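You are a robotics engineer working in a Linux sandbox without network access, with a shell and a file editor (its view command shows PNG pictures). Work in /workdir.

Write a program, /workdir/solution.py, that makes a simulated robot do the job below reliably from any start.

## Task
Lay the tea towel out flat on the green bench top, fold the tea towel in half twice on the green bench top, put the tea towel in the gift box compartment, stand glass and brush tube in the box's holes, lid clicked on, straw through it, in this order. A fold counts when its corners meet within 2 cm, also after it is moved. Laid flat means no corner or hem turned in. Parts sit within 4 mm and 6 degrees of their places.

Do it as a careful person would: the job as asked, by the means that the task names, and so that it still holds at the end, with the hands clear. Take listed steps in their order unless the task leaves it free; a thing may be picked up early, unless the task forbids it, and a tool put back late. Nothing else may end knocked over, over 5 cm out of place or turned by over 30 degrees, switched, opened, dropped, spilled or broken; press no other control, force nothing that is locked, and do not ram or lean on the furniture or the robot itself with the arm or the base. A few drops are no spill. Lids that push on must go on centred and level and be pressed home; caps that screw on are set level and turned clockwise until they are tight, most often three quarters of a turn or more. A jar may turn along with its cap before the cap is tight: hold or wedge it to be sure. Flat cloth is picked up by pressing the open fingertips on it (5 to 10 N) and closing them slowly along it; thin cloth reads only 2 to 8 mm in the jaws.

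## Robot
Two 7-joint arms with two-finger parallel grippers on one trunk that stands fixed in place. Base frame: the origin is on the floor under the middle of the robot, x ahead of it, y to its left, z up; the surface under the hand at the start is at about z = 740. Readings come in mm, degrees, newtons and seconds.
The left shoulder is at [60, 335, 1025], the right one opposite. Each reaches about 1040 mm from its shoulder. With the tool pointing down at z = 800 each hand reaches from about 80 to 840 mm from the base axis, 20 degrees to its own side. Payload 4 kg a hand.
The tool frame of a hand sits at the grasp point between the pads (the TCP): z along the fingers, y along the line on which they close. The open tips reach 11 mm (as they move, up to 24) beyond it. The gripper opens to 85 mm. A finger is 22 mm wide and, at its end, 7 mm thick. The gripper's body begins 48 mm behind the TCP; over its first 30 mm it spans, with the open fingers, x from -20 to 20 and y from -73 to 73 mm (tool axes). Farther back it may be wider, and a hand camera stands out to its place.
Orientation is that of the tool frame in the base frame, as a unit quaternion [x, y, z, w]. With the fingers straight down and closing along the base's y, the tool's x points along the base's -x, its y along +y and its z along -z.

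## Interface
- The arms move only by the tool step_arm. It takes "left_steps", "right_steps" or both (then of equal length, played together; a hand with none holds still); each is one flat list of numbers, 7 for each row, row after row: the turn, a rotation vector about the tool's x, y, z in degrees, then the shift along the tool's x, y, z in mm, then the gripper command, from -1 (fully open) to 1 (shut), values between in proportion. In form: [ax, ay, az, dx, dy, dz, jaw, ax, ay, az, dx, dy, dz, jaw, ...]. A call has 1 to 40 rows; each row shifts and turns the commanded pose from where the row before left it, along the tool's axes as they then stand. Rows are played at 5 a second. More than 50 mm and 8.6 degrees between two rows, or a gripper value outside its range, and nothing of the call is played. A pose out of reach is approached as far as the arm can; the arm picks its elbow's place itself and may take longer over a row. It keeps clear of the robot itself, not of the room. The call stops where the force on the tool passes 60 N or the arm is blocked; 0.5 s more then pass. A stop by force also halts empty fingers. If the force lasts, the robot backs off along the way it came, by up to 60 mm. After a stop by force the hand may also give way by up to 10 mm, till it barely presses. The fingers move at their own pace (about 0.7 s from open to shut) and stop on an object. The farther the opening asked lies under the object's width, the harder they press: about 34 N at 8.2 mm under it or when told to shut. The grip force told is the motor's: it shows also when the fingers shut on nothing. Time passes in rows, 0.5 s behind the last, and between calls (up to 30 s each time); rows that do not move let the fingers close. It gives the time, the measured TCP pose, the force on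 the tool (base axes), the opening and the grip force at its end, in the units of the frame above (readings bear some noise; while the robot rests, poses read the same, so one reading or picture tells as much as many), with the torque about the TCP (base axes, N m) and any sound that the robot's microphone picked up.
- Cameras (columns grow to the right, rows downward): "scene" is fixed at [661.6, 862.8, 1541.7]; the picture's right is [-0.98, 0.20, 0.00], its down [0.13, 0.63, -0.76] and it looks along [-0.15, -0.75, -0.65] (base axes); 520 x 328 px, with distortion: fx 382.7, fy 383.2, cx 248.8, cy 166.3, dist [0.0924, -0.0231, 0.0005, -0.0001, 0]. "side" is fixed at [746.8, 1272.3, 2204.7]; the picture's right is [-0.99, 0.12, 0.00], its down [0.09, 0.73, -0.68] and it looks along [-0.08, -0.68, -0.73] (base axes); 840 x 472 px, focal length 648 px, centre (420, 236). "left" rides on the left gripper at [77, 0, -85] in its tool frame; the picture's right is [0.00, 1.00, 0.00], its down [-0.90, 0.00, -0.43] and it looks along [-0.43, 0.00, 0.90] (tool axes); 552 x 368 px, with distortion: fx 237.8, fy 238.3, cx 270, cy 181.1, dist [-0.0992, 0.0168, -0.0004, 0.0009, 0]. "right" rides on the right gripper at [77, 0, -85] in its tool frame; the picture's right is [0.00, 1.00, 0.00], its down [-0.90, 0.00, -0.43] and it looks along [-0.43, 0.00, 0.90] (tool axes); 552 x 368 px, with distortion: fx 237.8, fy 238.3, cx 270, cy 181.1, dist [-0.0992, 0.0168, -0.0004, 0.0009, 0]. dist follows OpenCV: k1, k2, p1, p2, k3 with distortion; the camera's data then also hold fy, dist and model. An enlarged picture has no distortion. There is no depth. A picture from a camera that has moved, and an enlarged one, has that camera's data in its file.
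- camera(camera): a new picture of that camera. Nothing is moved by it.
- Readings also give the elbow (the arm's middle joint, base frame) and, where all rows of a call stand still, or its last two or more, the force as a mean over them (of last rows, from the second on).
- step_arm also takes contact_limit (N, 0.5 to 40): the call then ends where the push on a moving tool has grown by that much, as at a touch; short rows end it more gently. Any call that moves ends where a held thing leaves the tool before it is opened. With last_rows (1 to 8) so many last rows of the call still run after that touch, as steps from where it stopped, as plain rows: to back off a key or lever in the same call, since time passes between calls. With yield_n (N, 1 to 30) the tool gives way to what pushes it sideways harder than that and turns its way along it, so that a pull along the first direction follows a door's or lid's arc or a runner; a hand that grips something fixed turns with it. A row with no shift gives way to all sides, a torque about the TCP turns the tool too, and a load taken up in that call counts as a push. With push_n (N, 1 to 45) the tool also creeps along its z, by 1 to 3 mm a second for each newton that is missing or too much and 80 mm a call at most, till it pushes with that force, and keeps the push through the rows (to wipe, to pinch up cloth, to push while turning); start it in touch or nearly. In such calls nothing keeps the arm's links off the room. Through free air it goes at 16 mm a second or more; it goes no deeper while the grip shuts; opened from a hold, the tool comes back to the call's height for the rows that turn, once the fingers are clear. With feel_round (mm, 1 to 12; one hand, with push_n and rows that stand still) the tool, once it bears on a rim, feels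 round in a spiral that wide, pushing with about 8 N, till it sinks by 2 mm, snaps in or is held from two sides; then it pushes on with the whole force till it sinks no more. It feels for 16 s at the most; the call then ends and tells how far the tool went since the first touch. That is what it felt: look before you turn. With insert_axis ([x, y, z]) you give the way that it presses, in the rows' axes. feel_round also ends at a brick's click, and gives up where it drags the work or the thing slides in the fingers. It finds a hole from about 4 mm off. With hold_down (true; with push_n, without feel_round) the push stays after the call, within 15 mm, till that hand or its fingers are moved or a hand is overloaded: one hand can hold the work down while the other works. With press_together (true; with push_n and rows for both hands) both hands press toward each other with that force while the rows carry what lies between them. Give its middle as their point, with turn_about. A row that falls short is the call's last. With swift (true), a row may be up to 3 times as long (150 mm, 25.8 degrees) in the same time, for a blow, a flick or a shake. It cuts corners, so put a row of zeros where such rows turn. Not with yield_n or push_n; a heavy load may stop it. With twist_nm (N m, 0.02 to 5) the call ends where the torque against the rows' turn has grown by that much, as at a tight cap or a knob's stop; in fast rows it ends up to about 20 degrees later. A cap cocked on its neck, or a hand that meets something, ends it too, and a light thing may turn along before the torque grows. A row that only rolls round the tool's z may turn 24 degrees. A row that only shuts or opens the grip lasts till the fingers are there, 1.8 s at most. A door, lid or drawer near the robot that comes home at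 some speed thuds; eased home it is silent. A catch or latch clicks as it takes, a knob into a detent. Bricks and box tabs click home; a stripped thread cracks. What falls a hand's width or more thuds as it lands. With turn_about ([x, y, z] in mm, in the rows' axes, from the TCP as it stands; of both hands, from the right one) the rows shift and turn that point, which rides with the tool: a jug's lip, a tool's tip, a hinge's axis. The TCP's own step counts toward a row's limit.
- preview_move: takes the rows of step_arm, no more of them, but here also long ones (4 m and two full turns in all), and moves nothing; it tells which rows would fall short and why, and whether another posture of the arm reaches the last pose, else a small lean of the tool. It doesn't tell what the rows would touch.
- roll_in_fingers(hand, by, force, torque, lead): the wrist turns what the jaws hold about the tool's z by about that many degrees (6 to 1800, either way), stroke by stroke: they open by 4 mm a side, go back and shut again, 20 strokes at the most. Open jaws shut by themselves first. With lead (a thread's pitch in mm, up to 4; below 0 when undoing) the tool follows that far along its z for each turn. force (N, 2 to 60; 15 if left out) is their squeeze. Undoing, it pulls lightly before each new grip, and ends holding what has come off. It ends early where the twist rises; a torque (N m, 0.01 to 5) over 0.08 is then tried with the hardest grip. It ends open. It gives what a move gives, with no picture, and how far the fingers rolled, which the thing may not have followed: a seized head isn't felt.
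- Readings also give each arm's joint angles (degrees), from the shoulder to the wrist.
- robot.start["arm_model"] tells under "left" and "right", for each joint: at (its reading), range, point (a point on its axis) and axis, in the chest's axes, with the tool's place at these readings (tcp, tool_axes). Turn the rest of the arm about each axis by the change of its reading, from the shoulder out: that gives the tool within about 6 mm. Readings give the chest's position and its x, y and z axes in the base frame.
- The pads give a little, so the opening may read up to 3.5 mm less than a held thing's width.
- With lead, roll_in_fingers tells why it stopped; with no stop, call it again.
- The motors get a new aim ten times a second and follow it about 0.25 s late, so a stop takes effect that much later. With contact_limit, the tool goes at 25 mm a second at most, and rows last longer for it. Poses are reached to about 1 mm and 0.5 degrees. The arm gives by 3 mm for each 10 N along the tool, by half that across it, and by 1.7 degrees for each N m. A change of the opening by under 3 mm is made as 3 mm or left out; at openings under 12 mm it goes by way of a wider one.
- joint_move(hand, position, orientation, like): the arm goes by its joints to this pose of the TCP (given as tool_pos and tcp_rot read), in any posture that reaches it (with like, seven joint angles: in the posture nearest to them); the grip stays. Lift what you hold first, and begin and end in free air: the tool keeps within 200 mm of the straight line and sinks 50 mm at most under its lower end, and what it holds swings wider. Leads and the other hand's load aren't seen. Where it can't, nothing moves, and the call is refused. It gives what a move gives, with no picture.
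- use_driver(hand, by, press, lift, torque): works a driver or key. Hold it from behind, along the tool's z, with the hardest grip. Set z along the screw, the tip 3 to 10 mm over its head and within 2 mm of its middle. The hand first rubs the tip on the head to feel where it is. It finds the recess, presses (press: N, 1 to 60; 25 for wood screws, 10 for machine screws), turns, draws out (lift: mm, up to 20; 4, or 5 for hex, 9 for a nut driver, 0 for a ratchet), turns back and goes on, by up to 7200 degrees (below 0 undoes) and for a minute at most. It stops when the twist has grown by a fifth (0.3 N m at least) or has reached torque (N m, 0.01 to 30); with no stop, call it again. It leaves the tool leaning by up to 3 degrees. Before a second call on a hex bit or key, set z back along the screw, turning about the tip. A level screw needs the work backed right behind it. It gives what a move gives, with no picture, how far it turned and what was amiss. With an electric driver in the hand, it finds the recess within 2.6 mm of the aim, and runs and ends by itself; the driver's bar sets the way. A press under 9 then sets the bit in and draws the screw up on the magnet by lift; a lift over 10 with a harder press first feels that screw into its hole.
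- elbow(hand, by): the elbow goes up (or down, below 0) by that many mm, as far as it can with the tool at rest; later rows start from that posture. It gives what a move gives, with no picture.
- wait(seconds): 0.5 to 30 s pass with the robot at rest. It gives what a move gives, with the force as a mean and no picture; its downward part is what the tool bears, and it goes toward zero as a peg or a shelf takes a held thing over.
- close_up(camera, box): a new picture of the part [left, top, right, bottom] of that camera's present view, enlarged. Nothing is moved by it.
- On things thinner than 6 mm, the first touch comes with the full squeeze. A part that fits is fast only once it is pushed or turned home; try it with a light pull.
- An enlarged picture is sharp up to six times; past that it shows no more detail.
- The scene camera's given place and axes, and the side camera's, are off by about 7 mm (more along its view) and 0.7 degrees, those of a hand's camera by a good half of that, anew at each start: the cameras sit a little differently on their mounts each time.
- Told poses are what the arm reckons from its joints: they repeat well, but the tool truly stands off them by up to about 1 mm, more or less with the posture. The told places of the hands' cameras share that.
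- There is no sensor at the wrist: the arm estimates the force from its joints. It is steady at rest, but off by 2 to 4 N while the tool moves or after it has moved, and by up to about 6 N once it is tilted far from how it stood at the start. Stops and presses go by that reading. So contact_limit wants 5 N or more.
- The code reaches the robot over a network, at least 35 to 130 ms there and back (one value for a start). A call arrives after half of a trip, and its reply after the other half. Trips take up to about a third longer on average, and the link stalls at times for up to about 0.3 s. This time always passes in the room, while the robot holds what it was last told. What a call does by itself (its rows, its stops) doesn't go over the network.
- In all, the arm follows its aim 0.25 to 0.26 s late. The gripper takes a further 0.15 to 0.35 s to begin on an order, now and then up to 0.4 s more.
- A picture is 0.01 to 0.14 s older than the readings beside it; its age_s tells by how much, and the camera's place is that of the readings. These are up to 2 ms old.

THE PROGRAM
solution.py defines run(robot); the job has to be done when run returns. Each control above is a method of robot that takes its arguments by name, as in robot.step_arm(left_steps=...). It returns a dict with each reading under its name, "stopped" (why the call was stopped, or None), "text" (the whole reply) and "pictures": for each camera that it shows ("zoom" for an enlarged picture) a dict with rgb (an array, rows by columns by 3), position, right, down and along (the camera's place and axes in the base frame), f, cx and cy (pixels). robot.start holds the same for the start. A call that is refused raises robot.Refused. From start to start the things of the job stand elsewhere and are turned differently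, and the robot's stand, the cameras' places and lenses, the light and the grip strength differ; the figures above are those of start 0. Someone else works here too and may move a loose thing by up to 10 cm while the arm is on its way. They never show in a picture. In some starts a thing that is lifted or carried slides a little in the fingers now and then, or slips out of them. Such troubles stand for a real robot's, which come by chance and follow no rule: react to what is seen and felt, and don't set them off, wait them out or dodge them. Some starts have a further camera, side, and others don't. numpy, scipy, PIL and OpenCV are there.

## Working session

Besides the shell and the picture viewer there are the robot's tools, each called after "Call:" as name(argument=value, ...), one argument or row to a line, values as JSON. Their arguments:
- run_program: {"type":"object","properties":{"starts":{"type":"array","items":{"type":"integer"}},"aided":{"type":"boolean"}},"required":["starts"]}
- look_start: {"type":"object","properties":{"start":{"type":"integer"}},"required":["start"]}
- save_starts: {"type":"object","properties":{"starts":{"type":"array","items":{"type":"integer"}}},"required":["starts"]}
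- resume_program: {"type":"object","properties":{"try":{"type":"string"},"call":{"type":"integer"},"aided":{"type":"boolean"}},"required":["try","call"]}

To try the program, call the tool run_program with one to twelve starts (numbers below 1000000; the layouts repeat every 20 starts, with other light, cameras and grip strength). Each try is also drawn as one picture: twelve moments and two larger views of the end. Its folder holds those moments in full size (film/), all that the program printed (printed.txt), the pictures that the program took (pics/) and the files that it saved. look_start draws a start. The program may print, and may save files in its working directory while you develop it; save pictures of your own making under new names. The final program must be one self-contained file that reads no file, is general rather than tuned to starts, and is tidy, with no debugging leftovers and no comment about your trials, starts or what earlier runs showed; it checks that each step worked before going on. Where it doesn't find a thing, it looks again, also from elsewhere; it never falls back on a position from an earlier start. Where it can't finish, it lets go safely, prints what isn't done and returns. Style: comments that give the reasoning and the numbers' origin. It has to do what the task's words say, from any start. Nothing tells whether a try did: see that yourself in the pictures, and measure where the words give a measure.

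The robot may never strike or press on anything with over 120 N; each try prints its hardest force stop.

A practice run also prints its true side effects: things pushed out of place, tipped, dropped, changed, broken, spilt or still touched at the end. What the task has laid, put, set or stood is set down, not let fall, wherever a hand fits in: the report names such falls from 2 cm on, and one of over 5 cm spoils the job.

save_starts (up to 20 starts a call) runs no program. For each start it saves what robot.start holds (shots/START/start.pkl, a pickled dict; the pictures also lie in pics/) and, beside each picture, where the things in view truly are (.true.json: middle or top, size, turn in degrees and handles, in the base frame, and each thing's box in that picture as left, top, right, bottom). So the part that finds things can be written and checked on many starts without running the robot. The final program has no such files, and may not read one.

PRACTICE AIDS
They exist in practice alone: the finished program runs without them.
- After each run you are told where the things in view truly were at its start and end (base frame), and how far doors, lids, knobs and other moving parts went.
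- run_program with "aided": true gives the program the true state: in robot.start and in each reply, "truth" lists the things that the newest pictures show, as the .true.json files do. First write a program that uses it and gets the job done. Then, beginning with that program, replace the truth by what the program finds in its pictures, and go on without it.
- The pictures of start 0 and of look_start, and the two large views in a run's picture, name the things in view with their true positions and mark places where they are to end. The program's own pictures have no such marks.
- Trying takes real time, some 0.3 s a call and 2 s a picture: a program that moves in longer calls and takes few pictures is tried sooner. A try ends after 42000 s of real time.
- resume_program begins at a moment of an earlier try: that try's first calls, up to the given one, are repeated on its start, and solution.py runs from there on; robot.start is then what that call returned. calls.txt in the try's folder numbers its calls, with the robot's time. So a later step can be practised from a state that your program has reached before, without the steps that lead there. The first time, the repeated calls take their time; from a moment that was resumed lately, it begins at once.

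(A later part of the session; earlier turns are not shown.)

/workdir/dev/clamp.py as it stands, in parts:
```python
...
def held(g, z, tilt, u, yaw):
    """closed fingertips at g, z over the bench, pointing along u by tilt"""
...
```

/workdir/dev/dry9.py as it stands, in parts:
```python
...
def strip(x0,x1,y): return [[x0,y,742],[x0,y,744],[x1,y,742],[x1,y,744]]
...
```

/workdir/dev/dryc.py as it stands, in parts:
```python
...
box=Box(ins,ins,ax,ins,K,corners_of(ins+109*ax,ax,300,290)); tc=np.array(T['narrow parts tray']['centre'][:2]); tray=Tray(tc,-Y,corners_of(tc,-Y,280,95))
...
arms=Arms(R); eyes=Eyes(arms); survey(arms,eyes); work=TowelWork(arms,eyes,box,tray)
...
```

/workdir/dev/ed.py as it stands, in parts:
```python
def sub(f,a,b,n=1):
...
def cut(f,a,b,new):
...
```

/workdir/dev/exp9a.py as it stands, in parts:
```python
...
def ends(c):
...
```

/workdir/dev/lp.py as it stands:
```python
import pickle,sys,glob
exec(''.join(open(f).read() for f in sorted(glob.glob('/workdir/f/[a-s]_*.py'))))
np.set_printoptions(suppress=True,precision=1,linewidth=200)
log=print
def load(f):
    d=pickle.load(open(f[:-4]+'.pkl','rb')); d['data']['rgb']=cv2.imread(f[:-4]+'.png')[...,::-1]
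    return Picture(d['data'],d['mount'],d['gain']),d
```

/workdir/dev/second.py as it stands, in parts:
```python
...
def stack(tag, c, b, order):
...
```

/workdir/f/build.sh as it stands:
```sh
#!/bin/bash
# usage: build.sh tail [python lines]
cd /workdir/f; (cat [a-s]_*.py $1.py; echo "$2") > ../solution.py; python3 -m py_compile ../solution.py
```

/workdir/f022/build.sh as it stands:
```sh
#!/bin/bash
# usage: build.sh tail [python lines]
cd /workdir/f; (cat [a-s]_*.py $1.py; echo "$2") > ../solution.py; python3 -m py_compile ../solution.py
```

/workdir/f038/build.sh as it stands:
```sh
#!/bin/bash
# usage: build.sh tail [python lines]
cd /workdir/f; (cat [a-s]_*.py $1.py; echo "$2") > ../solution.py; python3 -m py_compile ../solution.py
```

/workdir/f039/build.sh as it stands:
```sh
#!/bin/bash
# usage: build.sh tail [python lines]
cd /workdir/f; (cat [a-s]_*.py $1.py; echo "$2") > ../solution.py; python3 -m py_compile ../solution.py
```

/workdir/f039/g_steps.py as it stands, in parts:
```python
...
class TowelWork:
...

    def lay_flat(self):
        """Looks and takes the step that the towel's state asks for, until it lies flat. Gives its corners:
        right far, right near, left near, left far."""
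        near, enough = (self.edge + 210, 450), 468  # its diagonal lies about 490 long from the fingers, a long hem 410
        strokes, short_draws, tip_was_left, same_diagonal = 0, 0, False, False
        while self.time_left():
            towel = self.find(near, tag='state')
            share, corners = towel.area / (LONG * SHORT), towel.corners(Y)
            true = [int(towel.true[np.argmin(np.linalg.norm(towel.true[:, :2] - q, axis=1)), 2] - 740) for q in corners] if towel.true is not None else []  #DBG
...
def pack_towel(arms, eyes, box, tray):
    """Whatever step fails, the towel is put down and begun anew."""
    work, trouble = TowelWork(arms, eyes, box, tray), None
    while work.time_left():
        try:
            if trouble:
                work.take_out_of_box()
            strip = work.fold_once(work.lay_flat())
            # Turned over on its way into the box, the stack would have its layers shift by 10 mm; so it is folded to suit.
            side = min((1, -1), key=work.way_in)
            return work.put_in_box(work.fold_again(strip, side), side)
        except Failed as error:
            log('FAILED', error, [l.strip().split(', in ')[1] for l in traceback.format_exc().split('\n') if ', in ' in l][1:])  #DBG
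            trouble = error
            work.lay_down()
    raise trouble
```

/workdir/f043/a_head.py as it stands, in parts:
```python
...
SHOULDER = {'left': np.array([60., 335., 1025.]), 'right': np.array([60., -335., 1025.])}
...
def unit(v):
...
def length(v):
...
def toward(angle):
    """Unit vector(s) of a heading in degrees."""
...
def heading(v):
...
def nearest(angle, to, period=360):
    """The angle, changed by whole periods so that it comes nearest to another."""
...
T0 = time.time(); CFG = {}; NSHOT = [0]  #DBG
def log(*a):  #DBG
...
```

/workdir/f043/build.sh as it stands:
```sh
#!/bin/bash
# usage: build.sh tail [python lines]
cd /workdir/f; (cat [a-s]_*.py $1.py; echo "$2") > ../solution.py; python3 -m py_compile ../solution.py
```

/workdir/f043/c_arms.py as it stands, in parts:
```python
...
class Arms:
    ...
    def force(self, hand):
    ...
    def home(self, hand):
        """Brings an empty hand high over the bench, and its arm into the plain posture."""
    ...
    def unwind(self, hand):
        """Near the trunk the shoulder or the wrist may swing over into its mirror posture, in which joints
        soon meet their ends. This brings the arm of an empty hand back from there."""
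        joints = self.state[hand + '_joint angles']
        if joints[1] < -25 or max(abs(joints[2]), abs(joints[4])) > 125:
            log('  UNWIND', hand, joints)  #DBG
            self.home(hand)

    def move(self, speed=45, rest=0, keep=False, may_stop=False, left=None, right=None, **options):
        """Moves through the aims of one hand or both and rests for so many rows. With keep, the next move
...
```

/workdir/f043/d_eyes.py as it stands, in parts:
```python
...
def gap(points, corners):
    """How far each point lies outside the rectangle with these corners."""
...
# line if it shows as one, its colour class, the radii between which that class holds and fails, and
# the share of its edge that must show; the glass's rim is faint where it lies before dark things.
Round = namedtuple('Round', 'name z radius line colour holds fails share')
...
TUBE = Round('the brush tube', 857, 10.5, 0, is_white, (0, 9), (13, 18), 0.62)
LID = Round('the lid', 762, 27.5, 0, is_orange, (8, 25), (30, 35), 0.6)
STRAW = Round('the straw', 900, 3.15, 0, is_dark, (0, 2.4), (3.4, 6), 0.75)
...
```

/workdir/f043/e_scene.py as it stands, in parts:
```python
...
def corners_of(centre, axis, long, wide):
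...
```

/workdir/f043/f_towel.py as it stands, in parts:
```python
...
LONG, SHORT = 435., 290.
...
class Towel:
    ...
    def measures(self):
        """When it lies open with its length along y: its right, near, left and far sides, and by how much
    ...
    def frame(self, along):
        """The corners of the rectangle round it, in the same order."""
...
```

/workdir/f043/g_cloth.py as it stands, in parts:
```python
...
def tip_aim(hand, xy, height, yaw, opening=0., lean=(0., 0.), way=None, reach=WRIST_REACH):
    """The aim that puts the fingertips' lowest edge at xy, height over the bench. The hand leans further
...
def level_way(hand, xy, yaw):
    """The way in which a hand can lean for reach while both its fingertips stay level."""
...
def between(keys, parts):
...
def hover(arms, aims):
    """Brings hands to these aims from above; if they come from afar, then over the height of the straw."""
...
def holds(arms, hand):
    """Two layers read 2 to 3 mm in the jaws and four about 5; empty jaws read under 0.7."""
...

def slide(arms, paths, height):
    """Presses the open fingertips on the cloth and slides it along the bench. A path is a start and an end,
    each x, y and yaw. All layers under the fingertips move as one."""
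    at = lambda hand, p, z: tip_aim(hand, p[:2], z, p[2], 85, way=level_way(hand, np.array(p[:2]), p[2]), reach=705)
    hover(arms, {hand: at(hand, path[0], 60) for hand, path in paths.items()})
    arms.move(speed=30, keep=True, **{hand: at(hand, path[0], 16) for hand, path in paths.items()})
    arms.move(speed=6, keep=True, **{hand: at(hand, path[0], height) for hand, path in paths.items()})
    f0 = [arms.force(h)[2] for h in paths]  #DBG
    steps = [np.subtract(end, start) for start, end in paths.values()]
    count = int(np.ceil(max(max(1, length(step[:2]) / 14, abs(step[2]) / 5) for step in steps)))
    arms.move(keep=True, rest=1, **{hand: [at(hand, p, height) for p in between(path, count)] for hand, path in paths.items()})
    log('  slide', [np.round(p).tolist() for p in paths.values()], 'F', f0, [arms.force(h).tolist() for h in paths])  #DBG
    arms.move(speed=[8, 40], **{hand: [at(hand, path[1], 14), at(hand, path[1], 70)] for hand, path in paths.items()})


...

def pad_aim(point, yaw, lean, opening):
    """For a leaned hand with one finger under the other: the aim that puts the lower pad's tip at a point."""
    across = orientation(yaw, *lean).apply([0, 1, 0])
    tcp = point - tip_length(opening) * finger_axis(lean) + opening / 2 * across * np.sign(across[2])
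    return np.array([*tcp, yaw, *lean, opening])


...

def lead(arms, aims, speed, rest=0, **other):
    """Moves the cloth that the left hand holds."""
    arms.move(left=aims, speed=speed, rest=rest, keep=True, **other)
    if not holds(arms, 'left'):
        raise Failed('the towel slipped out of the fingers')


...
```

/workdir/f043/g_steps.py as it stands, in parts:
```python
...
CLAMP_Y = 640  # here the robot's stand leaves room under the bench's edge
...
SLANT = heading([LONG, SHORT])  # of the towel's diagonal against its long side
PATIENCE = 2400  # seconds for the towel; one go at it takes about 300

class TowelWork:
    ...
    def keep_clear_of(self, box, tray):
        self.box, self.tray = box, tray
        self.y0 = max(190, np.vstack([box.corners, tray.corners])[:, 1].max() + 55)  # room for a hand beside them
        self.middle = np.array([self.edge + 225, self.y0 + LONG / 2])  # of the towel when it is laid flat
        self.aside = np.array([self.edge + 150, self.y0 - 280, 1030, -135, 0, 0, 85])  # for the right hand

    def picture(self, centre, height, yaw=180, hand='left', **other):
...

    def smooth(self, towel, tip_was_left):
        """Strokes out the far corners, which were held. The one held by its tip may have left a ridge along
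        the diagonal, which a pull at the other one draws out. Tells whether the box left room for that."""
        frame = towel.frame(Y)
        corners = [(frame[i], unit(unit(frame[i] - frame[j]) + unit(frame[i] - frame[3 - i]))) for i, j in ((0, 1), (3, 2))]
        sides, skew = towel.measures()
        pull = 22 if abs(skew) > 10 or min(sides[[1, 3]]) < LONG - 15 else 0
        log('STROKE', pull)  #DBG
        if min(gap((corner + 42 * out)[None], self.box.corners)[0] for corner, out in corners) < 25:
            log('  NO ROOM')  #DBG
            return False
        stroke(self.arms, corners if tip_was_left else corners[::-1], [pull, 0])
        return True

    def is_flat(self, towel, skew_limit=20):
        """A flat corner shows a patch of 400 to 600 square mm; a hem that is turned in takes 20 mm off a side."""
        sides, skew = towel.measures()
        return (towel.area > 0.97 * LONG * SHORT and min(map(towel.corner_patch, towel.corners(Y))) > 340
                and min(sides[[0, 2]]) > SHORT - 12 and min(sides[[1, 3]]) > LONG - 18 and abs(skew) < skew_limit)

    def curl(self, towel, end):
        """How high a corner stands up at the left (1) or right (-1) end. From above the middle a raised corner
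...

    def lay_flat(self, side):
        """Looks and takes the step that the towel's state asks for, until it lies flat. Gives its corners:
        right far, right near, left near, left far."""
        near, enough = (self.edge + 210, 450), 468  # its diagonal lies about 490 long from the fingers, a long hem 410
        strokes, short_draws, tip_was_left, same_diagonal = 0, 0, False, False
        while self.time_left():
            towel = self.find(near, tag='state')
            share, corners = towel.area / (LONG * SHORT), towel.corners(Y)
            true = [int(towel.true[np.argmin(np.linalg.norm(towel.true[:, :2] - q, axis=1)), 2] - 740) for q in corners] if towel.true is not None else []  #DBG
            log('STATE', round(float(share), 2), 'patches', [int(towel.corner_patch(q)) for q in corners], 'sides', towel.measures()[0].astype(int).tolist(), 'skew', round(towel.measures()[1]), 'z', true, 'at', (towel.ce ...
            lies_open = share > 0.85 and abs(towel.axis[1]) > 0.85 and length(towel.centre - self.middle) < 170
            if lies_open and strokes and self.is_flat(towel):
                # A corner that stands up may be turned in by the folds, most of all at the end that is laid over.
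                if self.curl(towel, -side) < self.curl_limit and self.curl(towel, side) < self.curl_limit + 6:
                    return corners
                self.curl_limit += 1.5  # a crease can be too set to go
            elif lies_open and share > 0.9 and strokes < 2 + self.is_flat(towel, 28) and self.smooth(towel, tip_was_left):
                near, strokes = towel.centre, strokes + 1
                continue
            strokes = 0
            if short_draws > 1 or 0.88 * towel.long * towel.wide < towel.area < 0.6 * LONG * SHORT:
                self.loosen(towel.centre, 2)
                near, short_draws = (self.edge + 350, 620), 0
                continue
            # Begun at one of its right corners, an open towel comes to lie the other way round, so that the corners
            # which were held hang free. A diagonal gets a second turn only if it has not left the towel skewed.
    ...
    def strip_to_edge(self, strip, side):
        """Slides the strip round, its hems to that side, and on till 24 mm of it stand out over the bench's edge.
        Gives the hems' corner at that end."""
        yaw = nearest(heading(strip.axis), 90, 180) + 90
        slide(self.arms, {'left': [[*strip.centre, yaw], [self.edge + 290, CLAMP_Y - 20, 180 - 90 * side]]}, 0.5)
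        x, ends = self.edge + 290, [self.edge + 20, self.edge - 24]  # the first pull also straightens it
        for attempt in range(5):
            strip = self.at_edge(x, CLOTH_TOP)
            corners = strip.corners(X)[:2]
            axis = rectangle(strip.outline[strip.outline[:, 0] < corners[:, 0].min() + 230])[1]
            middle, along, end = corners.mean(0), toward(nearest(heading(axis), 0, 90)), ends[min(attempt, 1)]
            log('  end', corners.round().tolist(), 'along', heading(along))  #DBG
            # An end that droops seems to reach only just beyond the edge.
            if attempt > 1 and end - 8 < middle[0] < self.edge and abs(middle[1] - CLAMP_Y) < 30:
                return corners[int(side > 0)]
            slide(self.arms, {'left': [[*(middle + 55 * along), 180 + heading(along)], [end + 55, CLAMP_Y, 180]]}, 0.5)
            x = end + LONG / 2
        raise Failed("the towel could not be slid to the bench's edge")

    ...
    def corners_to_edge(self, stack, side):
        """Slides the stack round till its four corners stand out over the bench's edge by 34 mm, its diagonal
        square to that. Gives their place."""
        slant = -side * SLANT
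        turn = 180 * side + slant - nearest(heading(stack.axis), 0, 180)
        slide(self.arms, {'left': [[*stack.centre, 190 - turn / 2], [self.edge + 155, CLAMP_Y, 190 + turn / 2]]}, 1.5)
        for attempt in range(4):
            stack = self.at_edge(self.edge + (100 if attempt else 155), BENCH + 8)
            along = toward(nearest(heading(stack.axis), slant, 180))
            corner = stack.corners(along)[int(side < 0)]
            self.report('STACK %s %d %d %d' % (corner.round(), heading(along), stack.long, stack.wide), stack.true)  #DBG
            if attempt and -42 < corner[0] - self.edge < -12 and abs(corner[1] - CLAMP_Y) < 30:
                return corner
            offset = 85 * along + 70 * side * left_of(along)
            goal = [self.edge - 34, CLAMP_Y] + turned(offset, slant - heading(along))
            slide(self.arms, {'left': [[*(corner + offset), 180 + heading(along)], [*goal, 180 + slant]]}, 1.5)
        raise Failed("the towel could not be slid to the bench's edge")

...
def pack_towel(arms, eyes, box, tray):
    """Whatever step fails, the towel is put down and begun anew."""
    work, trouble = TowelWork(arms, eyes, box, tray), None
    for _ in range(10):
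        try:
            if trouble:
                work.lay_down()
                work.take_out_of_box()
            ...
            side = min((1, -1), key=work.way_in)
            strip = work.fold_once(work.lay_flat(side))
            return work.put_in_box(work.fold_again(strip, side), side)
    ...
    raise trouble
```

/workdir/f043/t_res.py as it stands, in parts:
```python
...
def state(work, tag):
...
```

```bash
cd /workdir; for d in runs/0[23][0-9]_start* runs/043_start*; do [ -f $d/log.txt ] && grep -E '^(STACK|CLAMPED|BOX)' $d/log.txt | awk -v d=${d#runs/} '/^STACK/{s=$0} /^CLAMPED/{c=$0} /^BOX/{sub(/.*xy., [0-9]+, /,"",s); sub(/CLAMPED /,"",c); print d, s, "|", c, "|", $0}' | tr -d "'" | sed 's/, /,/g'; done | cut -c1-230
```

```text
022_start215 STACK [220,148,223,151] [max,20,[[-8,2,8],[-6,7,7],[6,-3,4],[8,-5,1]]] |  | BOX [327,315,329,317] [max,29,[[-11,9,8],[-10,2,8],[8,-4,9],[13,-7,11]]]
022_start217 STACK [226,134,229,149] [max,26,[[-4,-10,3],[-12,13,6],[6,-2,3],[10,-2,1]]] |  | BOX [331,286,327,315] [max,35,[[-9,13,5],[-16,-6,5],[9,-3,18],[17,-4,17]]]
023_start1 [[-7,4,12],[-4,2,3],[9,-2,2],[2,-6,1]]] |  | BOX [max,33,xy,31,[[-14,12,18],[0,-8,8],[4,-12,6],[12,8,10]]]
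023_start8 [[-6,3,7],[0,-4,8],[4,1,8],[3,1,2]]] |  | BOX [max,56,xy,56,[[28,22,5],[6,-7,13],[-14,-10,5],[-20,-6,5]]]
027_start0 [[-3,2,-6],[0,2,-9],[0,-2,4],[2,-2,3]]] | w 4.8 [max,7,xy,7,[[-2,3,23],[1,1,20],[0,-2,24],[2,-3,21]]] | BOX [max,15,xy,14,[[-4,-5,9],[-1,-7,11],[1,7,5],[5,4,7]]]
027_start1 [[-2,5,-5],[0,4,-7],[0,-4,12],[2,-4,5]]] | w 5.8 [max,10,xy,9,[[-2,4,23],[1,4,20],[0,-5,24],[2,-4,22]]] | BOX [max,21,xy,13,[[3,5,7],[1,7,5],[-2,-6,21],[-1,-5,11]]]
027_start1 [[2,-3,4],[8,-10,21],[-6,6,-4],[-5,6,1]]] | w 5.8 [max,19,xy,18,[[4,-2,22],[2,-11,24],[-2,7,22],[-2,7,25]]] | BOX [max,35,xy,27,[[-2,-5,12],[-4,-16,27],[2,11,5],[4,9,9]]]
027_start11 [[0,-3,5],[2,-4,-3],[-4,4,-7],[2,3,-8]]] | w 5.2 [max,12,xy,11,[[0,-3,24],[2,-4,21],[-4,5,23],[2,3,19]]] | BOX [max,16,xy,15,[[-4,6,7],[4,5,11],[-4,-5,11],[4,-7,12]]]
027_start12 [[-8,4,-2],[0,1,-14],[2,-1,13],[6,-4,5]]] | w 4.8 [max,16,xy,14,[[-6,4,23],[-1,0,19],[2,-1,20],[6,-4,16]]] | BOX [max,15,xy,15,[[-6,-4,8],[2,-4,16],[-2,4,5],[6,4,7]]]
027_start12 [[4,-5,13],[3,-4,4],[-6,5,7],[-2,5,4]]] | w 4.8 [max,13,xy,13,[[3,-4,21],[3,-5,19],[-5,5,22],[-2,4,20]]] | BOX [max,16,xy,15,[[1,8,5],[3,3,7],[-5,-3,7],[0,-7,9]]]
027_start14 [[-4,4,0],[-2,2,-7],[3,-4,7],[3,-3,3]]] | w 4.7 [max,9,xy,9,[[-3,4,24],[-1,2,22],[2,-4,23],[3,-3,22]]] | BOX [max,15,xy,14,[[-4,-6,8],[0,-6,11],[0,8,5],[4,4,7]]]
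027_start14 [[-2,-4,8],[3,-5,5],[-4,4,4],[2,5,-9]]] | w 4.7 [max,13,xy,12,[[-2,-4,24],[4,-5,19],[-3,5,22],[1,4,19]]] | BOX [max,26,xy,21,[[-4,10,5],[2,4,8],[-4,-6,11],[6,-8,19]]]
027_start16 [[2,3,1],[4,-2,5],[-2,-1,-7],[-4,-1,-2]]] | w 4.4 [max,7,xy,6,[[0,2,25],[4,-2,24],[-2,0,24],[-2,0,26]]] | BOX [max,13,xy,10,[[0,-1,9],[5,4,8],[-2,-3,17],[-3,-1,11]]]
027_start2 [[0,-3,12],[9,3,1],[-5,0,-5],[-4,-1,-6]]] | w 4.8 [max,9,xy,7,[[-2,-2,25],[4,1,19],[-2,1,23],[0,0,21]]] | BOX [max,10,xy,9,[[2,-2,13],[5,-1,11],[-4,2,11],[-4,0,8]]]
027_start4 [[-4,3,5],[-4,0,-2],[2,-2,16],[6,-1,12]]] | w 4.8 [max,9,xy,8,[[-2,3,23],[-2,1,21],[0,-2,24],[4,-1,20]]] | BOX [max,12,xy,12,[[-3,-4,7],[1,-4,9],[-3,7,5],[4,2,7]]]
027_start7 [[1,-2,1],[3,-3,0],[-3,4,-3],[-1,2,-4]]] | w 4.8 [max,8,xy,8,[[0,-2,25],[2,-3,22],[-2,3,24],[0,1,21]]] | BOX [max,14,xy,12,[[-2,7,6],[4,4,10],[-2,-5,11],[1,-5,12]]]
027_start9 [[-2,7,-4],[2,3,-10],[0,-2,3],[0,-7,2]]] | w 5.7 [max,14,xy,14,[[-2,7,23],[1,2,20],[0,-3,24],[1,-7,22]]] | BOX [max,23,xy,20,[[-6,-10,16],[3,-6,17],[-2,10,5],[4,6,7]]]
027_start9 [[2,10,-4],[2,11,-1],[0,-9,5],[-2,-12,12]]] | w 4.8 [max,22,xy,19,[[0,9,10],[0,10,12],[2,-9,20],[0,-9,23]]] | BOX [max,41,xy,34,[[22,-3,25],[-3,-16,33],[-11,7,6],[-7,13,5]]]
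029_start402 [[-6,4,9],[0,4,0],[2,-3,1],[4,-6,-1]]] | w 6.0 [max,16,xy,12,[[-4,4,25],[-2,4,19],[1,-3,17],[4,-5,14]]] | BOX [max,15,xy,10,[[-2,4,16],[0,4,10],[1,-2,9],[0,-6,5]]]
029_start404 [[-6,2,2],[2,4,20],[1,-4,-2],[2,-3,0]]] | w 6.0 [max,12,xy,9,[[-4,2,23],[-2,3,24],[3,-4,16],[2,-2,17]]] | BOX [max,17,xy,16,[[-4,2,7],[-8,2,5],[8,-2,12],[4,-2,11]]]
029_start405 [[1,-1,-4],[2,-2,-2],[-4,2,4],[0,1,15]]] | w 5.1 [max,8,xy,6,[[1,0,19],[2,-2,19],[-2,2,24],[-1,0,25]]] | BOX [max,14,xy,11,[[2,-5,13],[4,-2,13],[-2,1,7],[-3,5,5]]]
029_start408 [[-2,-1,1],[2,-4,-9],[0,0,7],[0,4,1]]] | w 5.1 [max,25,xy,19,[[-4,-3,22],[14,-1,10],[-5,0,26],[-5,3,24]]] | BOX [max,16,xy,9,[[-2,1,16],[0,-5,5],[0,1,20],[2,4,15]]]
029_start410 [[-1,-3,0],[0,-5,1],[-7,3,1],[8,5,26]]] | w 6.5 [max,12,xy,10,[[1,-2,16],[2,-4,17],[-4,4,24],[1,4,21]]] | BOX [max,17,xy,14,[[4,-4,15],[6,-4,14],[-6,2,12],[-5,6,5]]]
029_start413 [[-3,0,8],[10,3,28],[-4,0,1],[-3,-2,3]]] | w 4.4 [max,7,xy,7,[[-1,0,26],[3,4,25],[-1,-1,24],[-1,-2,25]]] | BOX [max,13,xy,8,[[0,1,12],[-2,4,5],[2,-3,15],[0,-1,14]]]
029_start415 [[-4,6,8],[0,4,-2],[0,-2,-5],[2,-8,-5]]] | w 4.3 [max,17,xy,15,[[-3,6,27],[0,4,24],[-1,-1,23],[3,-8,20]]] | BOX [max,16,xy,15,[[-6,0,7],[-3,-2,9],[0,0,10],[9,0,13]]]
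029_start417 [[-1,1,-4],[0,-2,-4],[1,2,3],[1,-1,2]]] | w 4.7 [max,5,xy,3,[[-1,1,24],[0,-2,22],[0,1,26],[1,-1,24]]] | BOX [max,12,xy,11,[[-1,-4,9],[3,-4,10],[-2,6,7],[0,2,8]]]
029_start418 [[0,-1,-4],[4,-3,-8],[-4,2,4],[-2,3,0]]] | w 4.8 [max,12,xy,9,[[0,-1,22],[4,-3,19],[-4,2,27],[0,2,23]]] | BOX [max,18,xy,16,[[2,-2,11],[7,-2,14],[-8,4,5],[-2,0,7]]]
029_start419 [[-6,6,17],[-3,6,15],[3,-4,3],[5,-6,-1]]] | w 4.8 [max,19,xy,16,[[-6,5,25],[-4,6,21],[4,-5,16],[6,-6,14]]] | BOX [max,23,xy,22,[[-10,6,5],[-7,-2,8],[6,-2,13],[10,-2,14]]]
039_start601 [[-2,4,-6],[-1,2,-8],[-1,-2,13],[4,-4,-1]]] | w 5.3 [max,10,xy,10,[[-1,5,23],[0,2,21],[-1,-3,25],[3,-4,21]]] | BOX [max,16,xy,14,[[2,6,7],[0,6,6],[-2,-4,18],[0,-8,9]]]
039_start602 [[-7,4,-2],[2,0,1],[-2,0,9],[8,-6,15]]] | w 4.4 [max,14,xy,13,[[-5,4,23],[1,0,21],[-1,0,24],[4,-6,21]]] | BOX [max,23,xy,20,[[-8,6,7],[0,0,8],[0,0,11],[8,-6,18]]]
039_start604 [[-2,-2,-1],[5,-4,-15],[-1,4,7],[-3,2,1]]] | w 5.0 [max,10,xy,8,[[0,-2,22],[2,-4,20],[0,4,25],[-1,1,24]]] | BOX [max,11,xy,8,[[-1,-2,9],[-4,-2,5],[3,2,12],[1,1,10]]]
039_start606 [[-2,0,0],[0,2,-3],[0,0,8],[1,-4,2]]] | w 4.7 [max,5,xy,4,[[-2,0,24],[1,1,21],[-1,1,25],[1,-3,23]]] | BOX [max,10,xy,7,[[-2,1,8],[-2,3,7],[2,-1,15],[2,-3,9]]]
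039_start608 [[-9,0,3],[-8,2,4],[-4,-4,6],[20,2,33]]] | w 6.2 [max,26,xy,24,[[-7,-1,19],[-7,2,21],[-3,-4,21],[17,3,10]]] | BOX [max,41,xy,39,[[-10,7,15],[-6,9,16],[-6,0,15],[22,-17,26]]]
039_start609 [[-4,-5,9],[-2,1,8],[0,1,1],[5,4,2]]] | w 4.9 [max,13,xy,12,[[-3,-6,26],[-3,2,27],[0,0,21],[5,4,20]]] | BOX [max,9,xy,9,[[-5,-2,11],[2,0,12],[-1,2,9],[4,0,9]]]
039_start610 [[-3,-4,0],[-2,0,4],[-1,2,-6],[6,2,-1]]] | w 5.2 [max,13,xy,11,[[-2,-5,27],[-2,1,28],[0,1,23],[6,2,20]]] | BOX [max,13,xy,11,[[-4,-4,14],[3,0,13],[-3,6,8],[3,-2,11]]]
039_start612 [[1,1,11],[5,3,14],[-3,-2,-4],[-2,-2,0]]] | w 6.0 [max,6,xy,6,[[0,0,23],[2,2,23],[-2,-2,20],[-1,-2,22]]] | BOX [max,18,xy,13,[[2,0,14],[7,2,17],[-6,0,5],[-3,-1,9]]]
039_start613 [[-8,-3,-2],[-2,-2,-8],[-6,7,7],[18,-1,3]]] | w 4.7 [max,26,xy,22,[[-6,-3,25],[-2,-2,21],[-6,5,27],[15,-1,12]]] | BOX [max,27,xy,27,[[-6,5,9],[-6,5,5],[2,6,14],[10,-16,8]]]
039_start614 [[-3,4,8],[-1,4,-2],[-2,-4,-3],[5,-6,-15]]] | w 4.3 [max,12,xy,11,[[-2,5,26],[0,4,23],[0,-4,22],[2,-5,20]]] | BOX [max,14,xy,9,[[1,4,16],[2,4,7],[-1,-4,7],[-2,-4,5]]]
039_start617 [[0,-2,-3],[4,0,-4],[-2,2,10],[-3,0,-2]]] | w 4.4 [max,20,xy,16,[[-1,0,22],[9,-6,15],[-4,4,26],[-4,2,25]]] | BOX [max,10,xy,4,[[0,-1,7],[1,-2,6],[1,1,16],[-1,1,9]]]
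039_start619 [[-1,0,2],[7,5,3],[-6,-5,1],[-1,1,9]]] | w 5.1 [max,19,xy,16,[[0,0,20],[6,4,17],[-6,-6,27],[-2,1,25]]] | BOX [max,15,xy,15,[[-2,1,8],[8,0,8],[-8,-1,9],[2,-1,13]]]
043_start700 [[-2,-3,0],[2,0,5],[-3,0,-8],[2,2,-1]]] | w 4.8 [max,8,xy,6,[[-2,-3,24],[1,0,23],[-2,0,22],[2,2,20]]] | BOX [max,13,xy,11,[[-2,-3,7],[4,-3,11],[-4,5,5],[2,2,7]]]
043_start702 [[3,2,2],[1,-1,0],[-2,0,-3],[-2,-2,-4]]] | w 4.8 [max,4,xy,4,[[2,1,24],[0,-1,24],[-2,1,24],[-1,-1,22]]] | BOX [max,13,xy,12,[[6,0,11],[2,-1,10],[-2,1,8],[-6,0,7]]]
043_start703 [[-3,-2,2],[-1,-2,4],[-4,0,-10],[9,5,-1]]] | w 5.2 [max,16,xy,14,[[-3,-2,24],[-2,-2,26],[-4,0,23],[8,6,17]]] | BOX [max,15,xy,15,[[0,-2,9],[2,-3,11],[-8,3,5],[6,1,7]]]
043_start705 [[-1,4,8],[0,3,7],[-2,-3,-1],[2,-4,-11]]] | w 5.0 [max,10,xy,8,[[-2,3,25],[0,3,22],[-1,-4,22],[3,-3,18]]] | BOX [max,14,xy,7,[[3,1,18],[3,0,16],[-3,-1,9],[-4,0,6]]]
043_start707 [[-2,-1,1],[2,1,4],[-2,-3,6],[1,4,7]]] | w 4.8 [max,8,xy,7,[[-1,-1,22],[3,1,20],[-1,-3,25],[0,4,25]]] | BOX [max,13,xy,11,[[-6,0,6],[2,0,10],[-2,-2,12],[5,2,12]]]
043_start708 [[-2,5,-4],[-1,1,-5],[-1,-3,5],[5,-3,3]]] | w 5.2 [max,12,xy,11,[[-3,5,23],[-1,2,21],[-1,-3,25],[4,-4,20]]] | BOX [max,14,xy,14,[[2,6,7],[-1,6,5],[-2,-5,12],[1,-8,8]]]
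043_start710 [[-3,2,9],[-4,-2,5],[-5,0,2],[12,0,-21]]] | w 6.0 [max,26,xy,19,[[-5,1,27],[-5,0,25],[-5,1,23],[14,-1,10]]] | BOX [max,23,xy,14,[[-2,2,23],[-3,1,21],[-3,2,21],[9,-6,5]]]
043_start711 [[-2,2,-3],[4,4,4],[-3,-5,5],[1,0,6]]] | w 5.3 [max,13,xy,11,[[-1,2,22],[4,4,20],[-3,-5,26],[0,0,25]]] | BOX [max,11,xy,11,[[-4,4,8],[4,4,11],[-2,-6,13],[4,-2,13]]]
043_start712 [[1,-5,1],[2,-1,-3],[-3,3,2],[1,2,1]]] | w 4.4 [max,11,xy,10,[[1,-6,21],[2,0,19],[-3,4,26],[0,2,22]]] | BOX [max,7,xy,7,[[-2,-4,8],[-3,0,6],[1,2,10],[3,2,9]]]
043_start713 [[0,2,-7],[1,5,-8],[0,-2,8],[-1,-5,4]]] | w 6.1 [max,11,xy,10,[[-1,3,21],[0,5,20],[0,-2,25],[0,-5,24]]] | BOX [max,17,xy,15,[[2,4,6],[4,7,5],[-2,-4,15],[-3,-6,14]]]
043_start718 [[-2,-1,-8],[0,0,-2],[0,-1,-1],[2,3,7]]] | w 4.8 [max,6,xy,5,[[-1,-2,21],[0,1,21],[-1,-1,23],[1,3,23]]] | BOX [max,16,xy,10,[[-5,0,5],[0,1,11],[1,-2,13],[5,2,17]]]
```

```bash
cd /workdir; cat > /tmp/t.py <<'E'
exec(open('dev/lp.py').read())
import json
for k in range(20):
    fs=glob.glob(f'shots/{k}/pics/*scene*.true.json')+glob.glob(f'shots/{k}/pics/*.true.json')
    T={}
    for f in fs:
        j=json.load(open(f)); j=j if isinstance(j,list) else j.get('things',j.get('truth'))
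        for t in j: T[t['name']]=t
    b=T['gift box']; c=np.array((b.get('centre') or b.get('middle'))[:2]); yaw=b.get('yaw',b.get('turn'))
    cs=corners_of(c,toward(yaw),300,290); bench=T['green bench top']; top=bench.get('top'); edge=top[0]-405
    y0=max(190,cs[:,1].max()+55); y1=y0
    while gap(np.array([[edge+400,y1-30]]),cs)[0]<45: y1+=5
    print(k,'edge',edge,'left end',top[1]+625,'y0',round(y0),round(y1))
E
python3 /tmp/t.py
```

```text
0 edge 225.0 left end 855.0 y0 190 190
1 edge 225.0 left end 855.0 y0 190 205
2 edge 225.0 left end 905.0 y0 340 360
3 edge 225.0 left end 855.0 y0 302 307
4 edge 275.0 left end 905.0 y0 273 278
5 edge 225.0 left end 905.0 y0 216 231
6 edge 225.0 left end 905.0 y0 293 313
7 edge 225.0 left end 855.0 y0 190 200
8 edge 225.0 left end 855.0 y0 240 240
9 edge 225.0 left end 855.0 y0 253 273
10 edge 225.0 left end 855.0 y0 190 190
11 edge 225.0 left end 855.0 y0 296 296
12 edge 225.0 left end 855.0 y0 232 247
13 edge 225.0 left end 905.0 y0 290 290
14 edge 225.0 left end 855.0 y0 258 273
15 edge 225.0 left end 855.0 y0 304 324
16 edge 225.0 left end 855.0 y0 302 312
17 edge 225.0 left end 855.0 y0 226 241
18 edge 225.0 left end 855.0 y0 236 251
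19 edge 225.0 left end 955.0 y0 295 315
```

```bash
cd /workdir; grep -h "^LOOK" runs/043_start715/log.txt | tail -1 | cut -c1-100; grep -B1 -H "UNWIND" runs/039*/log.txt runs/043*/log.txt | cut -c1-170 | head -60; grep -H -E "SHORT|out of reach" runs/039*/log.txt runs/043*/log.txt | cut -c1-220; head -5 runs/043_start705/calls.txt | cut -c1-200; for s in 700 703 705 707 710 711 718; do grep -B8 -m1 "^FOLD1" runs/043_start$s/log.txt | grep -c . ; done | head -1
```

```text
LOOK 58 diag t 1108.9 real 11669 ['', 0.49, [466.0, 498.0], 59, 433, 231]
runs/039_start606/log.txt-  PINCH left MISS [338.5, 365.5] yaw 342 W 58 lean [0.0, 0.1] F 13.3 w 0.0
runs/039_start606/log.txt:  UNWIND left [-141.4, -51.1, -104.1, 135.2, -67.8, 54.5, -77.1]
--
runs/039_start606/log.txt-LONG 401 [470.4, 483.4]
runs/039_start606/log.txt:  UNWIND left [133.2, -69.4, 141.2, 34.5, 39.7, 63.8, -29.4]
--
runs/039_start608/log.txt-  PINCH right OK [475.1, 431.0] yaw -124 W 58 lean [16.4, 24.0] F 3.0 w 5.9
runs/039_start608/log.txt:  UNWIND left [113.9, -53.5, 126.1, 83.4, 45.4, 66.4, -52.8]
runs/039_start614/log.txt:  SHORT [('left', array([711.8, -53.2, 924.3]), array([713., -53., 941., 149.,  22., -13.,  26.]), [28.7, 51.2, -4.0, 54.0, 4.0, 51.0, -1.7])]
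runs/043_start705/log.txt:  TEXT left hand out of reach, approached as far as the arm can: row 17 (row 17: joint 1 at its end (1 is at the shoulder); short by 3.0 mm and 1.0 degrees)
runs/043_start705/log.txt:  SHORT [('left', array([499.7, 597.4, 753. ]), array([514., 620., 751., 270.,   0.,   0.,  85.]), [-175.2, -86.1, -86.0, 90.7, -86.0, 93.8, 7.3])]
runs/043_start705/log.txt:  TEXT left hand out of reach, approached as far as the arm can: row 5 (row 5: joint 1 at its end (1 is at the shoulder); short by 37.0 mm and 0.0 degrees)
runs/043_start705/log.txt:  SHORT [('left', array([499.3, 596.5, 912.1]), array([ 480.,  335., 1100.,  180.,    0.,    0.,   85.]), [-175.3, -65.4, -86.7, 82.7, -65.7, 95.8, 1.0])]
runs/043_start711/log.txt:  SHORT [('left', array([740.1, -14.6, 924.8]), array([741., -16., 940., 153.,  24., -12.,  26.]), [19.9, 51.8, -16.3, 55.4, 16.9, 48.5, -8.2])]
1 5.3 s step_arm
2 5.4 s camera
3 5.6 s close_up
4 7.3 s step_arm
5 7.4 s camera
9
```

```bash
cd /workdir; cat > /tmp/e.py <<'E'
exec(open('/workdir/dev/ed.py').read())
f='f/d_eyes.py'
sub(f,"the share of its edge that must show; the glass's rim is faint where it lies before dark things.","the share of its edge that must show. That is low for the glass, whose rim is faint before dark\n# things, and for the lid, whose colour is close to the insert's.")
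sub(f,"(8, 25), (30, 35), 0.6)","(8, 25), (30, 35), 0.3)")
f='f/c_arms.py'
sub(f,'''soon meet their ends. This brings the arm of an empty hand back from there."""
        joints = self.state[hand + '_joint angles']
        if joints[1] < -25 or max(abs(joints[2]), abs(joints[4])) > 125:
            log('  UNWIND', hand, joints)  #DBG
            self.home(hand)
''','''soon meet their ends. This brings the arm of an empty hand back from there, and tells if it had to."""
        joints = self.state[hand + '_joint angles']
        mirrored = joints[1] < -25 or max(abs(joints[2]), abs(joints[4])) > 125
        if mirrored:
            log('  UNWIND', hand, joints)  #DBG
            self.home(hand)
        return mirrored
''')
f='f/g_cloth.py'
cut(f,"def slide(","def pad_aim",'''def slide(arms, start, end, height):
    """Presses the open fingertips on the cloth and slides it along the bench from start to end, each
    x, y and yaw. All layers under the fingertips move as one."""
    at = lambda p, z: tip_aim('left', np.array(p[:2]), z, p[2], 85, way=level_way('left', np.array(p[:2]), p[2]), reach=705)
    hover(arms, {'left': at(start, 60)})
    if arms.unwind('left'):
        hover(arms, {'left': at(start, 60)})
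    arms.move(left=at(start, 16), speed=30, keep=True)
    arms.move(left=at(start, height), speed=6, keep=True)
    f0 = arms.force('left')[2]  #DBG
    step = np.subtract(end, start)
    count = int(np.ceil(max(1, length(step[:2]) / 14, abs(step[2]) / 5)))
    arms.move(left=[at(p, height) for p in between([start, end], count)], rest=1, keep=True)
    log('  slide', np.round([start, end]), 'F', f0, arms.force('left'), [int(q) for q in arms.state['left_joint angles']])  #DBG
    arms.move(left=[at(end, 14), at(end, 70)], speed=[8, 40])


def stroke(arms, corners):
    """Strokes corners outward with the shut fingertips, just over the cloth, which unrolls a curled one.
    Each comes with its way out and a pull: so far the fingertips first drag the cloth, which draws out a ridge."""
    aims, speeds = [], []
    for corner, out, pull in corners:
        yaw = nearest(heading(out) + 90, 180 + heading(corner - SHOULDER['left'][:2]), 180)
        keys = [(-58, 45, 45), (-58, 10, 25)] + [(-58, -1.5, 6), (pull - 58, -1.5, 11)] * int(pull > 0)
        keys += [(pull - 48, 2.8, 13), (pull + 12, 2.8, 16), (pull + 20, 45, 45)]
        aims += [tip_aim('left', corner + ahead * out, height, yaw) for ahead, height, _ in keys]
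        speeds += [speed for *_, speed in keys]
    hover(arms, {'left': aims[0]})
    arms.move(left=aims, speed=speeds)


''')
sub(f,'''def lead(arms, aims, speed, rest=0, **other):
    """Moves the cloth that the left hand holds."""
    arms.move(left=aims, speed=speed, rest=rest, keep=True, **other)''','''def lead(arms, aims, speed, rest=0):
    """Moves the cloth that the left hand holds."""
    arms.move(left=aims, speed=speed, rest=rest, keep=True)''')
f='f/g_steps.py'
sub(f,"PATIENCE = 2400","PATIENCE = 2000")
sub(f,"  # room for a hand beside them\n","  # room for a hand beside them\n        while gap(np.array([[self.edge + 400, self.y0 - 30]]), box.corners)[0] < 35:  # and to stroke out the far corner\n            self.y0 += 5\n")
cut(f,"    def smooth(","    def is_flat",'''    def smooth(self, towel, tip_was_left):
        """Strokes out the far corners, which were held. The one held by its tip may have left a ridge along
        the diagonal, which a pull at the other one draws out. The hand keeps 25 mm off the box."""
        frame, (sides, skew) = towel.frame(Y), towel.measures()
        pull = 22 if abs(skew) > 10 or min(sides[[1, 3]]) < LONG - 15 else 0
        corners = []
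        for far, near in ((0, 1), (3, 2)) if tip_was_left else ((3, 2), (0, 1)):
            out = unit(unit(frame[far] - frame[near]) + unit(frame[far] - frame[3 - far]))
            room = gap(frame[far] + np.outer([20, 20 + pull], out), self.box.corners) > 25
            if room[0]:
                corners.append((frame[far], out, pull if room[1] else 0))
            log('STROKE', pull, far, room.tolist())  #DBG
            pull = 0
        stroke(self.arms, corners)

''')
sub(f,"lies_open = share > 0.85 and","lies_open = share > 0.75 and")
sub(f,'''                # A corner that stands up may be turned in by the folds, most of all at the end that is laid over.
                if self.curl(towel, -side) < self.curl_limit and self.curl(towel, side) < self.curl_limit + 6:
''','''                # A corner that stands up would be turned in by the folds or by the finger that goes under it.
                if all(self.curl(towel, end) < self.curl_limit for end in (1, -1)):
''')
sub(f,'''strokes < 2 + self.is_flat(towel, 28) and self.smooth(towel, tip_was_left):
''','''strokes < 2 + self.is_flat(towel, 28):
                self.smooth(towel, tip_was_left)
''')
sub(f,"def lay_flat(self, side):","def lay_flat(self):")
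sub(f,"work.lay_flat(side)","work.lay_flat()")
sub(f,"slide(self.arms, {'left': [[*strip.centre, yaw], [self.edge + 290, CLAMP_Y - 20, 180 - 90 * side]]}, 0.5)","slide(self.arms, [*strip.centre, yaw], [self.edge + 290, CLAMP_Y - 20, 180 - 90 * side], 0.5)")
sub(f,"slide(self.arms, {'left': [[*(middle + 55 * along), 180 + heading(along)], [end + 55, CLAMP_Y, 180]]}, 0.5)","slide(self.arms, [*(middle + 55 * along), 180 + heading(along)], [end + 55, CLAMP_Y, 180], 0.5)")
sub(f,"slide(self.arms, {'left': [[*stack.centre, 190 - turn / 2], [self.edge + 155, CLAMP_Y, 190 + turn / 2]]}, 1.5)","slide(self.arms, [*stack.centre, 190 - turn / 2], [self.edge + 155, CLAMP_Y, 190 + turn / 2], 1.5)")
sub(f,"slide(self.arms, {'left': [[*(corner + offset), 180 + heading(along)], [*goal, 180 + slant]]}, 1.5)","slide(self.arms, [*(corner + offset), 180 + heading(along)], [*goal, 180 + slant], 1.5)")
E
python3 /tmp/e.py; grep -n "slide(\|stroke(\|lead(.*right" f/*.py dev/dryc.py | cut -c1-120; cat dev/dryc.py; grep -n "^STROKE" -r dev/*.py | head -3
```

```text
f/g_cloth.py:159:def slide(arms, start, end, height):
f/g_cloth.py:176:def stroke(arms, corners):
f/g_steps.py:182:        stroke(self.arms, corners)
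f/g_steps.py:280:        slide(self.arms, [*strip.centre, yaw], [self.edge + 290, CLAMP_Y - 20, 180 - 90 * side], 0.5)
f/g_steps.py:291:            slide(self.arms, [*(middle + 55 * along), 180 + heading(along)], [end + 55, CLAMP_Y, 180], 
f/g_steps.py:347:        slide(self.arms, [*stack.centre, 190 - turn / 2], [self.edge + 155, CLAMP_Y, 190 + turn / 2], 1
f/g_steps.py:357:            slide(self.arms, [*(corner + offset), 180 + heading(along)], [*goal, 180 + slant], 1.5)
"""dry run of the cloth steps: scripted towel shapes, IK reach check"""
import os,sys; os.makedirs('/tmp/dry',exist_ok=True); os.chdir('/tmp/dry')
exec(open('/workdir/dev/lp.py').read())
sys.path.insert(0,'/workdir/dev'); import fake
L=int(sys.argv[1]); R=fake.Fake(L); T=R.T; XE=T['green bench top']['top'][0]-405
if len(sys.argv)>2: log=lambda *a:None
K=np.array(T['gift box compartment']['top'][:2]); ax=unit(K-T['gift box']['centre'][:2]); ins=K-145*ax
box=Box(ins,ins,ax,ins,K,corners_of(ins+109*ax,ax,300,290)); tc=np.array(T['narrow parts tray']['centre'][:2]); tray=Tray(tc,-Y,corners_of(tc,-Y,280,95))
survey=lambda a,e,h='left':(a.move(**{'right':PARKED,h:view_aim(LOOKOUTS[0],1280,165 if h=='left' else -195)}),(box,tray))[1]
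cnt={}; CUR=['']
def shape(tag):
    n=cnt[tag]=cnt.get(tag,0)+1; y=work.y0+217 if tag!='edge' else 0
    if tag=='edge': return (900,900),0,10,10
    if tag=='state': return ((XE+180,450),30,250,120) if n==1 else ((XE+200,y),92,435,290)
    if tag=='curl': return (XE+200,y),92,435,290
    if tag=='tail':
        t=arms.tip('left')[:2]; return t-240*toward(55),55,480,70
    if tag=='diag': return (XE+240,work.y0+220),58+CFG.get('sl',0),420,220
    if tag=='fold1': return (XE+150,y),91,435,141
    if tag=='end': return ([XE+290,XE+237,XE+194,XE+155,XE+96][n-1],640),2 if n<4 else -33*side,435 if n<4 else 217,141
    if tag in('far','f2over','hang'): return (XE+80,640),1,300,141
    if tag=='fold2': return (XE+122,640),1,217,141
    return K,heading(left_of(ax)),217,141
def close_up(camera,box):
    p,Rr=R.p[camera]; c,s=toward(25.5); A=Rr.apply([[0,1,0],[-c,0,-s],[-s,0,c]]); k=552/(box[2]-box[0])
    d=dict(position=p+Rr.apply(CAMERA),right=A[0],down=A[1],along=A[2],f=238*k,cx=(270-box[0])*k,cy=(181-box[1])*k)
    H=int((box[3]-box[1])*k); P=Picture(d).place(np.stack(np.meshgrid(np.arange(552)+.5,np.arange(H)+.5),-1),742)
    CUR[0]=CFG.get('tag'); m,a,l,w=shape(CFG.get('tag')); u,v=np.abs((P-m)@toward(a)),np.abs((P-m)@toward(a+90))
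    im=np.where((P[...,0]>XE)[...,None],BENCH_COLOUR,[50,52,55]); on=(u<l/2)&(v<w/2); im[on]=200
    im[on&((abs(l/2-u-30)<3)|(abs(w/2-v-23)<4))]=[150,55,55]; d['rgb']=im.astype(np.uint8)
    return dict(pictures={'zoom':d})
R.close_up=close_up; R.camera=lambda camera:close_up(camera,[0,0,552,368]); R.st['stopped']=None; R.st['text']=''
CFG.update(budget=1000)
Towel.corner_patch=lambda s,c:500
Towel.stripes_slant=lambda s,a:float(os.environ.get('SL',-1))
_f=Towel.farthest
def _far(s,w):
    if abs(heading(w)-68)<1: return np.array([XE+295.,work.y0+440])
    return _f(s,w)
Towel.farthest=_far
_i=Towel.__init__
def _init(s,*a,**k):
    tag=CUR[0]; _i(s,*a,**k)
    if tag=='diag': s.outline=np.array([[XE+415.,work.y0+190],[XE+310.,work.y0+35]])
Towel.__init__=_init
arms=Arms(R); eyes=Eyes(arms); survey(arms,eyes); work=TowelWork(arms,eyes,box,tray)
side=min((1,-1),key=work.way_in); print('side',side,work.way_in(side)); c=corners_of(work.middle,Y,435,290)[[0,1,3,2]]; cnt['state']=1
for k,w in ((0,X-Y),(1,-X-Y)):
    tw=work.find(work.middle,tag='state'); print('start',k,work.in_reach(c[k:k+1]),round(work.stretch(c[k],unit(w),400))); Towel.stripes_slant=lambda s,a:2*k-1
    print('open',work.open_up()); work.smooth(work.find(work.middle,tag='state'),bool(k))
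tw=work.find(work.middle,tag='state'); print('curl',[round(work.curl(tw,e),1) for e in (-side,side)])
if os.environ.get('ALL'):
    work.stripes_in_box=lambda f=work.stripes_in_box:(f(),corners_of(K,X,220,135))[1]; work.put_in_box(work.fold_again(work.fold_once(c+eval(os.environ.get('DR','0'))),side),side); print('-- out'); work.lay_down(); work.take_out_of_box()
print('done',R.st['time_s'])
```

```bash
cd /workdir; f/build.sh t_run; for l in 2 15; do ALL=1 timeout 250 python3 dev/dryc.py $l q 2>&1 | tail -12 | cut -c1-160; done; cat > dev/strip.py <<'E'
"""f/*.py without the debugging lines -> the given file"""
import glob,re,sys,ast,builtins
s='\n\n'.join(open(f).read() for f in sorted(glob.glob('/workdir/f/[a-s]_*.py')))
s='\n'.join(l.rstrip() for l in s.split('\n') if not l.rstrip().endswith('#DBG'))
s=re.sub(r", tag='\w+'",'',s)
s=re.sub(r'\n{4,}','\n\n\n',s)
s=re.sub(r'\n{3,}(?=    )','\n\n',s).rstrip()+'\n'
assert not re.search(r'\b(CFG|log|tag|DBG|NSHOT|T0|pickle|traceback|truth|fresh|time\.time)\b',s), re.findall(r'.*\b(?:CFG|log|tag|DBG|NSHOT|T0|pickle|traceback|truth|fresh)\b.*',s)
t=ast.parse(s)
stores={n.id for n in ast.walk(t) if isinstance(n,ast.Name) and not isinstance(n.ctx,ast.Load)}|{n.name for n in ast.walk(t) if isinstance(n,(ast.FunctionDef,ast.ClassDef,ast.ExceptHandler))}|{n.arg for n in ast.walk(t) if isinstance(n,ast.arg)}|{(n.asname or n.name) for n in ast.walk(t) if isinstance(n,ast.alias)}
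loads={n.id for n in ast.walk(t) if isinstance(n,ast.Name) and isinstance(n.ctx,ast.Load)}; attrs={n.attr for n in ast.walk(t) if isinstance(n,ast.Attribute) and isinstance(n.ctx,ast.Load)}
print('undefined',loads-stores-set(dir(builtins))); print('unused',sorted(x for x in stores-loads-attrs if x))
print('unused attrs',{n.attr for n in ast.walk(t) if isinstance(n,ast.Attribute) and isinstance(n.ctx,ast.Store)}-attrs)
# per function: local names that are stored but never read, or read but only stored in removed lines
glob_={n.id for b in t.body if isinstance(b,ast.Assign) for x in b.targets for n in ast.walk(x) if isinstance(n,ast.Name)}|{b.name for b in t.body if isinstance(b,(ast.FunctionDef,ast.ClassDef))}|{(n.asname or n.name) for n in ast.walk(t) if isinstance(n,ast.alias)}|set(dir(builtins))
for f in [b for b in t.body if isinstance(b,ast.FunctionDef)]+[m for b in t.body if isinstance(b,ast.ClassDef) for m in b.body if isinstance(m,ast.FunctionDef)]:
    st={n.id for n in ast.walk(f) if isinstance(n,ast.Name) and not isinstance(n.ctx,ast.Load)}|{n.arg for n in ast.walk(f) if isinstance(n,ast.arg)}|{n.name for n in ast.walk(f) if isinstance(n,(ast.FunctionDef,ast.ExceptHandler)) and n is not f}
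    ld={n.id for n in ast.walk(f) if isinstance(n,ast.Name) and isinstance(n.ctx,ast.Load)}
    if ld-st-glob_ or st-ld-{'_','self',None}: print(f.name,'undefined',ld-st-glob_,'unused',st-ld-{'_','self',None})
open(sys.argv[1],'w').write(s); print(s.count('\n'),'lines; longest',max(map(len,s.split('\n'))))
E
python3 dev/strip.py /tmp/final.py
```

```text
side 1 (9.14980973438912, -46.123302714075436)
start 0 [ True] 481
open False
start 1 [False] 481
open True
curl [np.float64(1.8), np.float64(0.4)]
-- out
JOINT MOVE left [-4. 15. -4. 79.  1. 86. -0.]
JOINT MOVE right [-21.  17. -28.  79.   8.  86.  -7.]
done 359.20000000000016
side -1 (10.843175361849088, 1.5911402711946039)
start 0 [ True] 481
open False
start 1 [False] 481
open True
curl [np.float64(-0.1), np.float64(1.8)]
-- out
JOINT MOVE left [-4. 15. -4. 79.  1. 86. -0.]
JOINT MOVE right [-21.  17. -28.  79.   8.  86.  -7.]
done 354.40000000000003
undefined set()
unused ['_', '__init__', 'run']
unused attrs set()
blobs undefined set() unused {'count'}
corner_patch undefined set() unused {'labels'}
fold_once undefined set() unused {'more'}
1595 lines; longest 144
```

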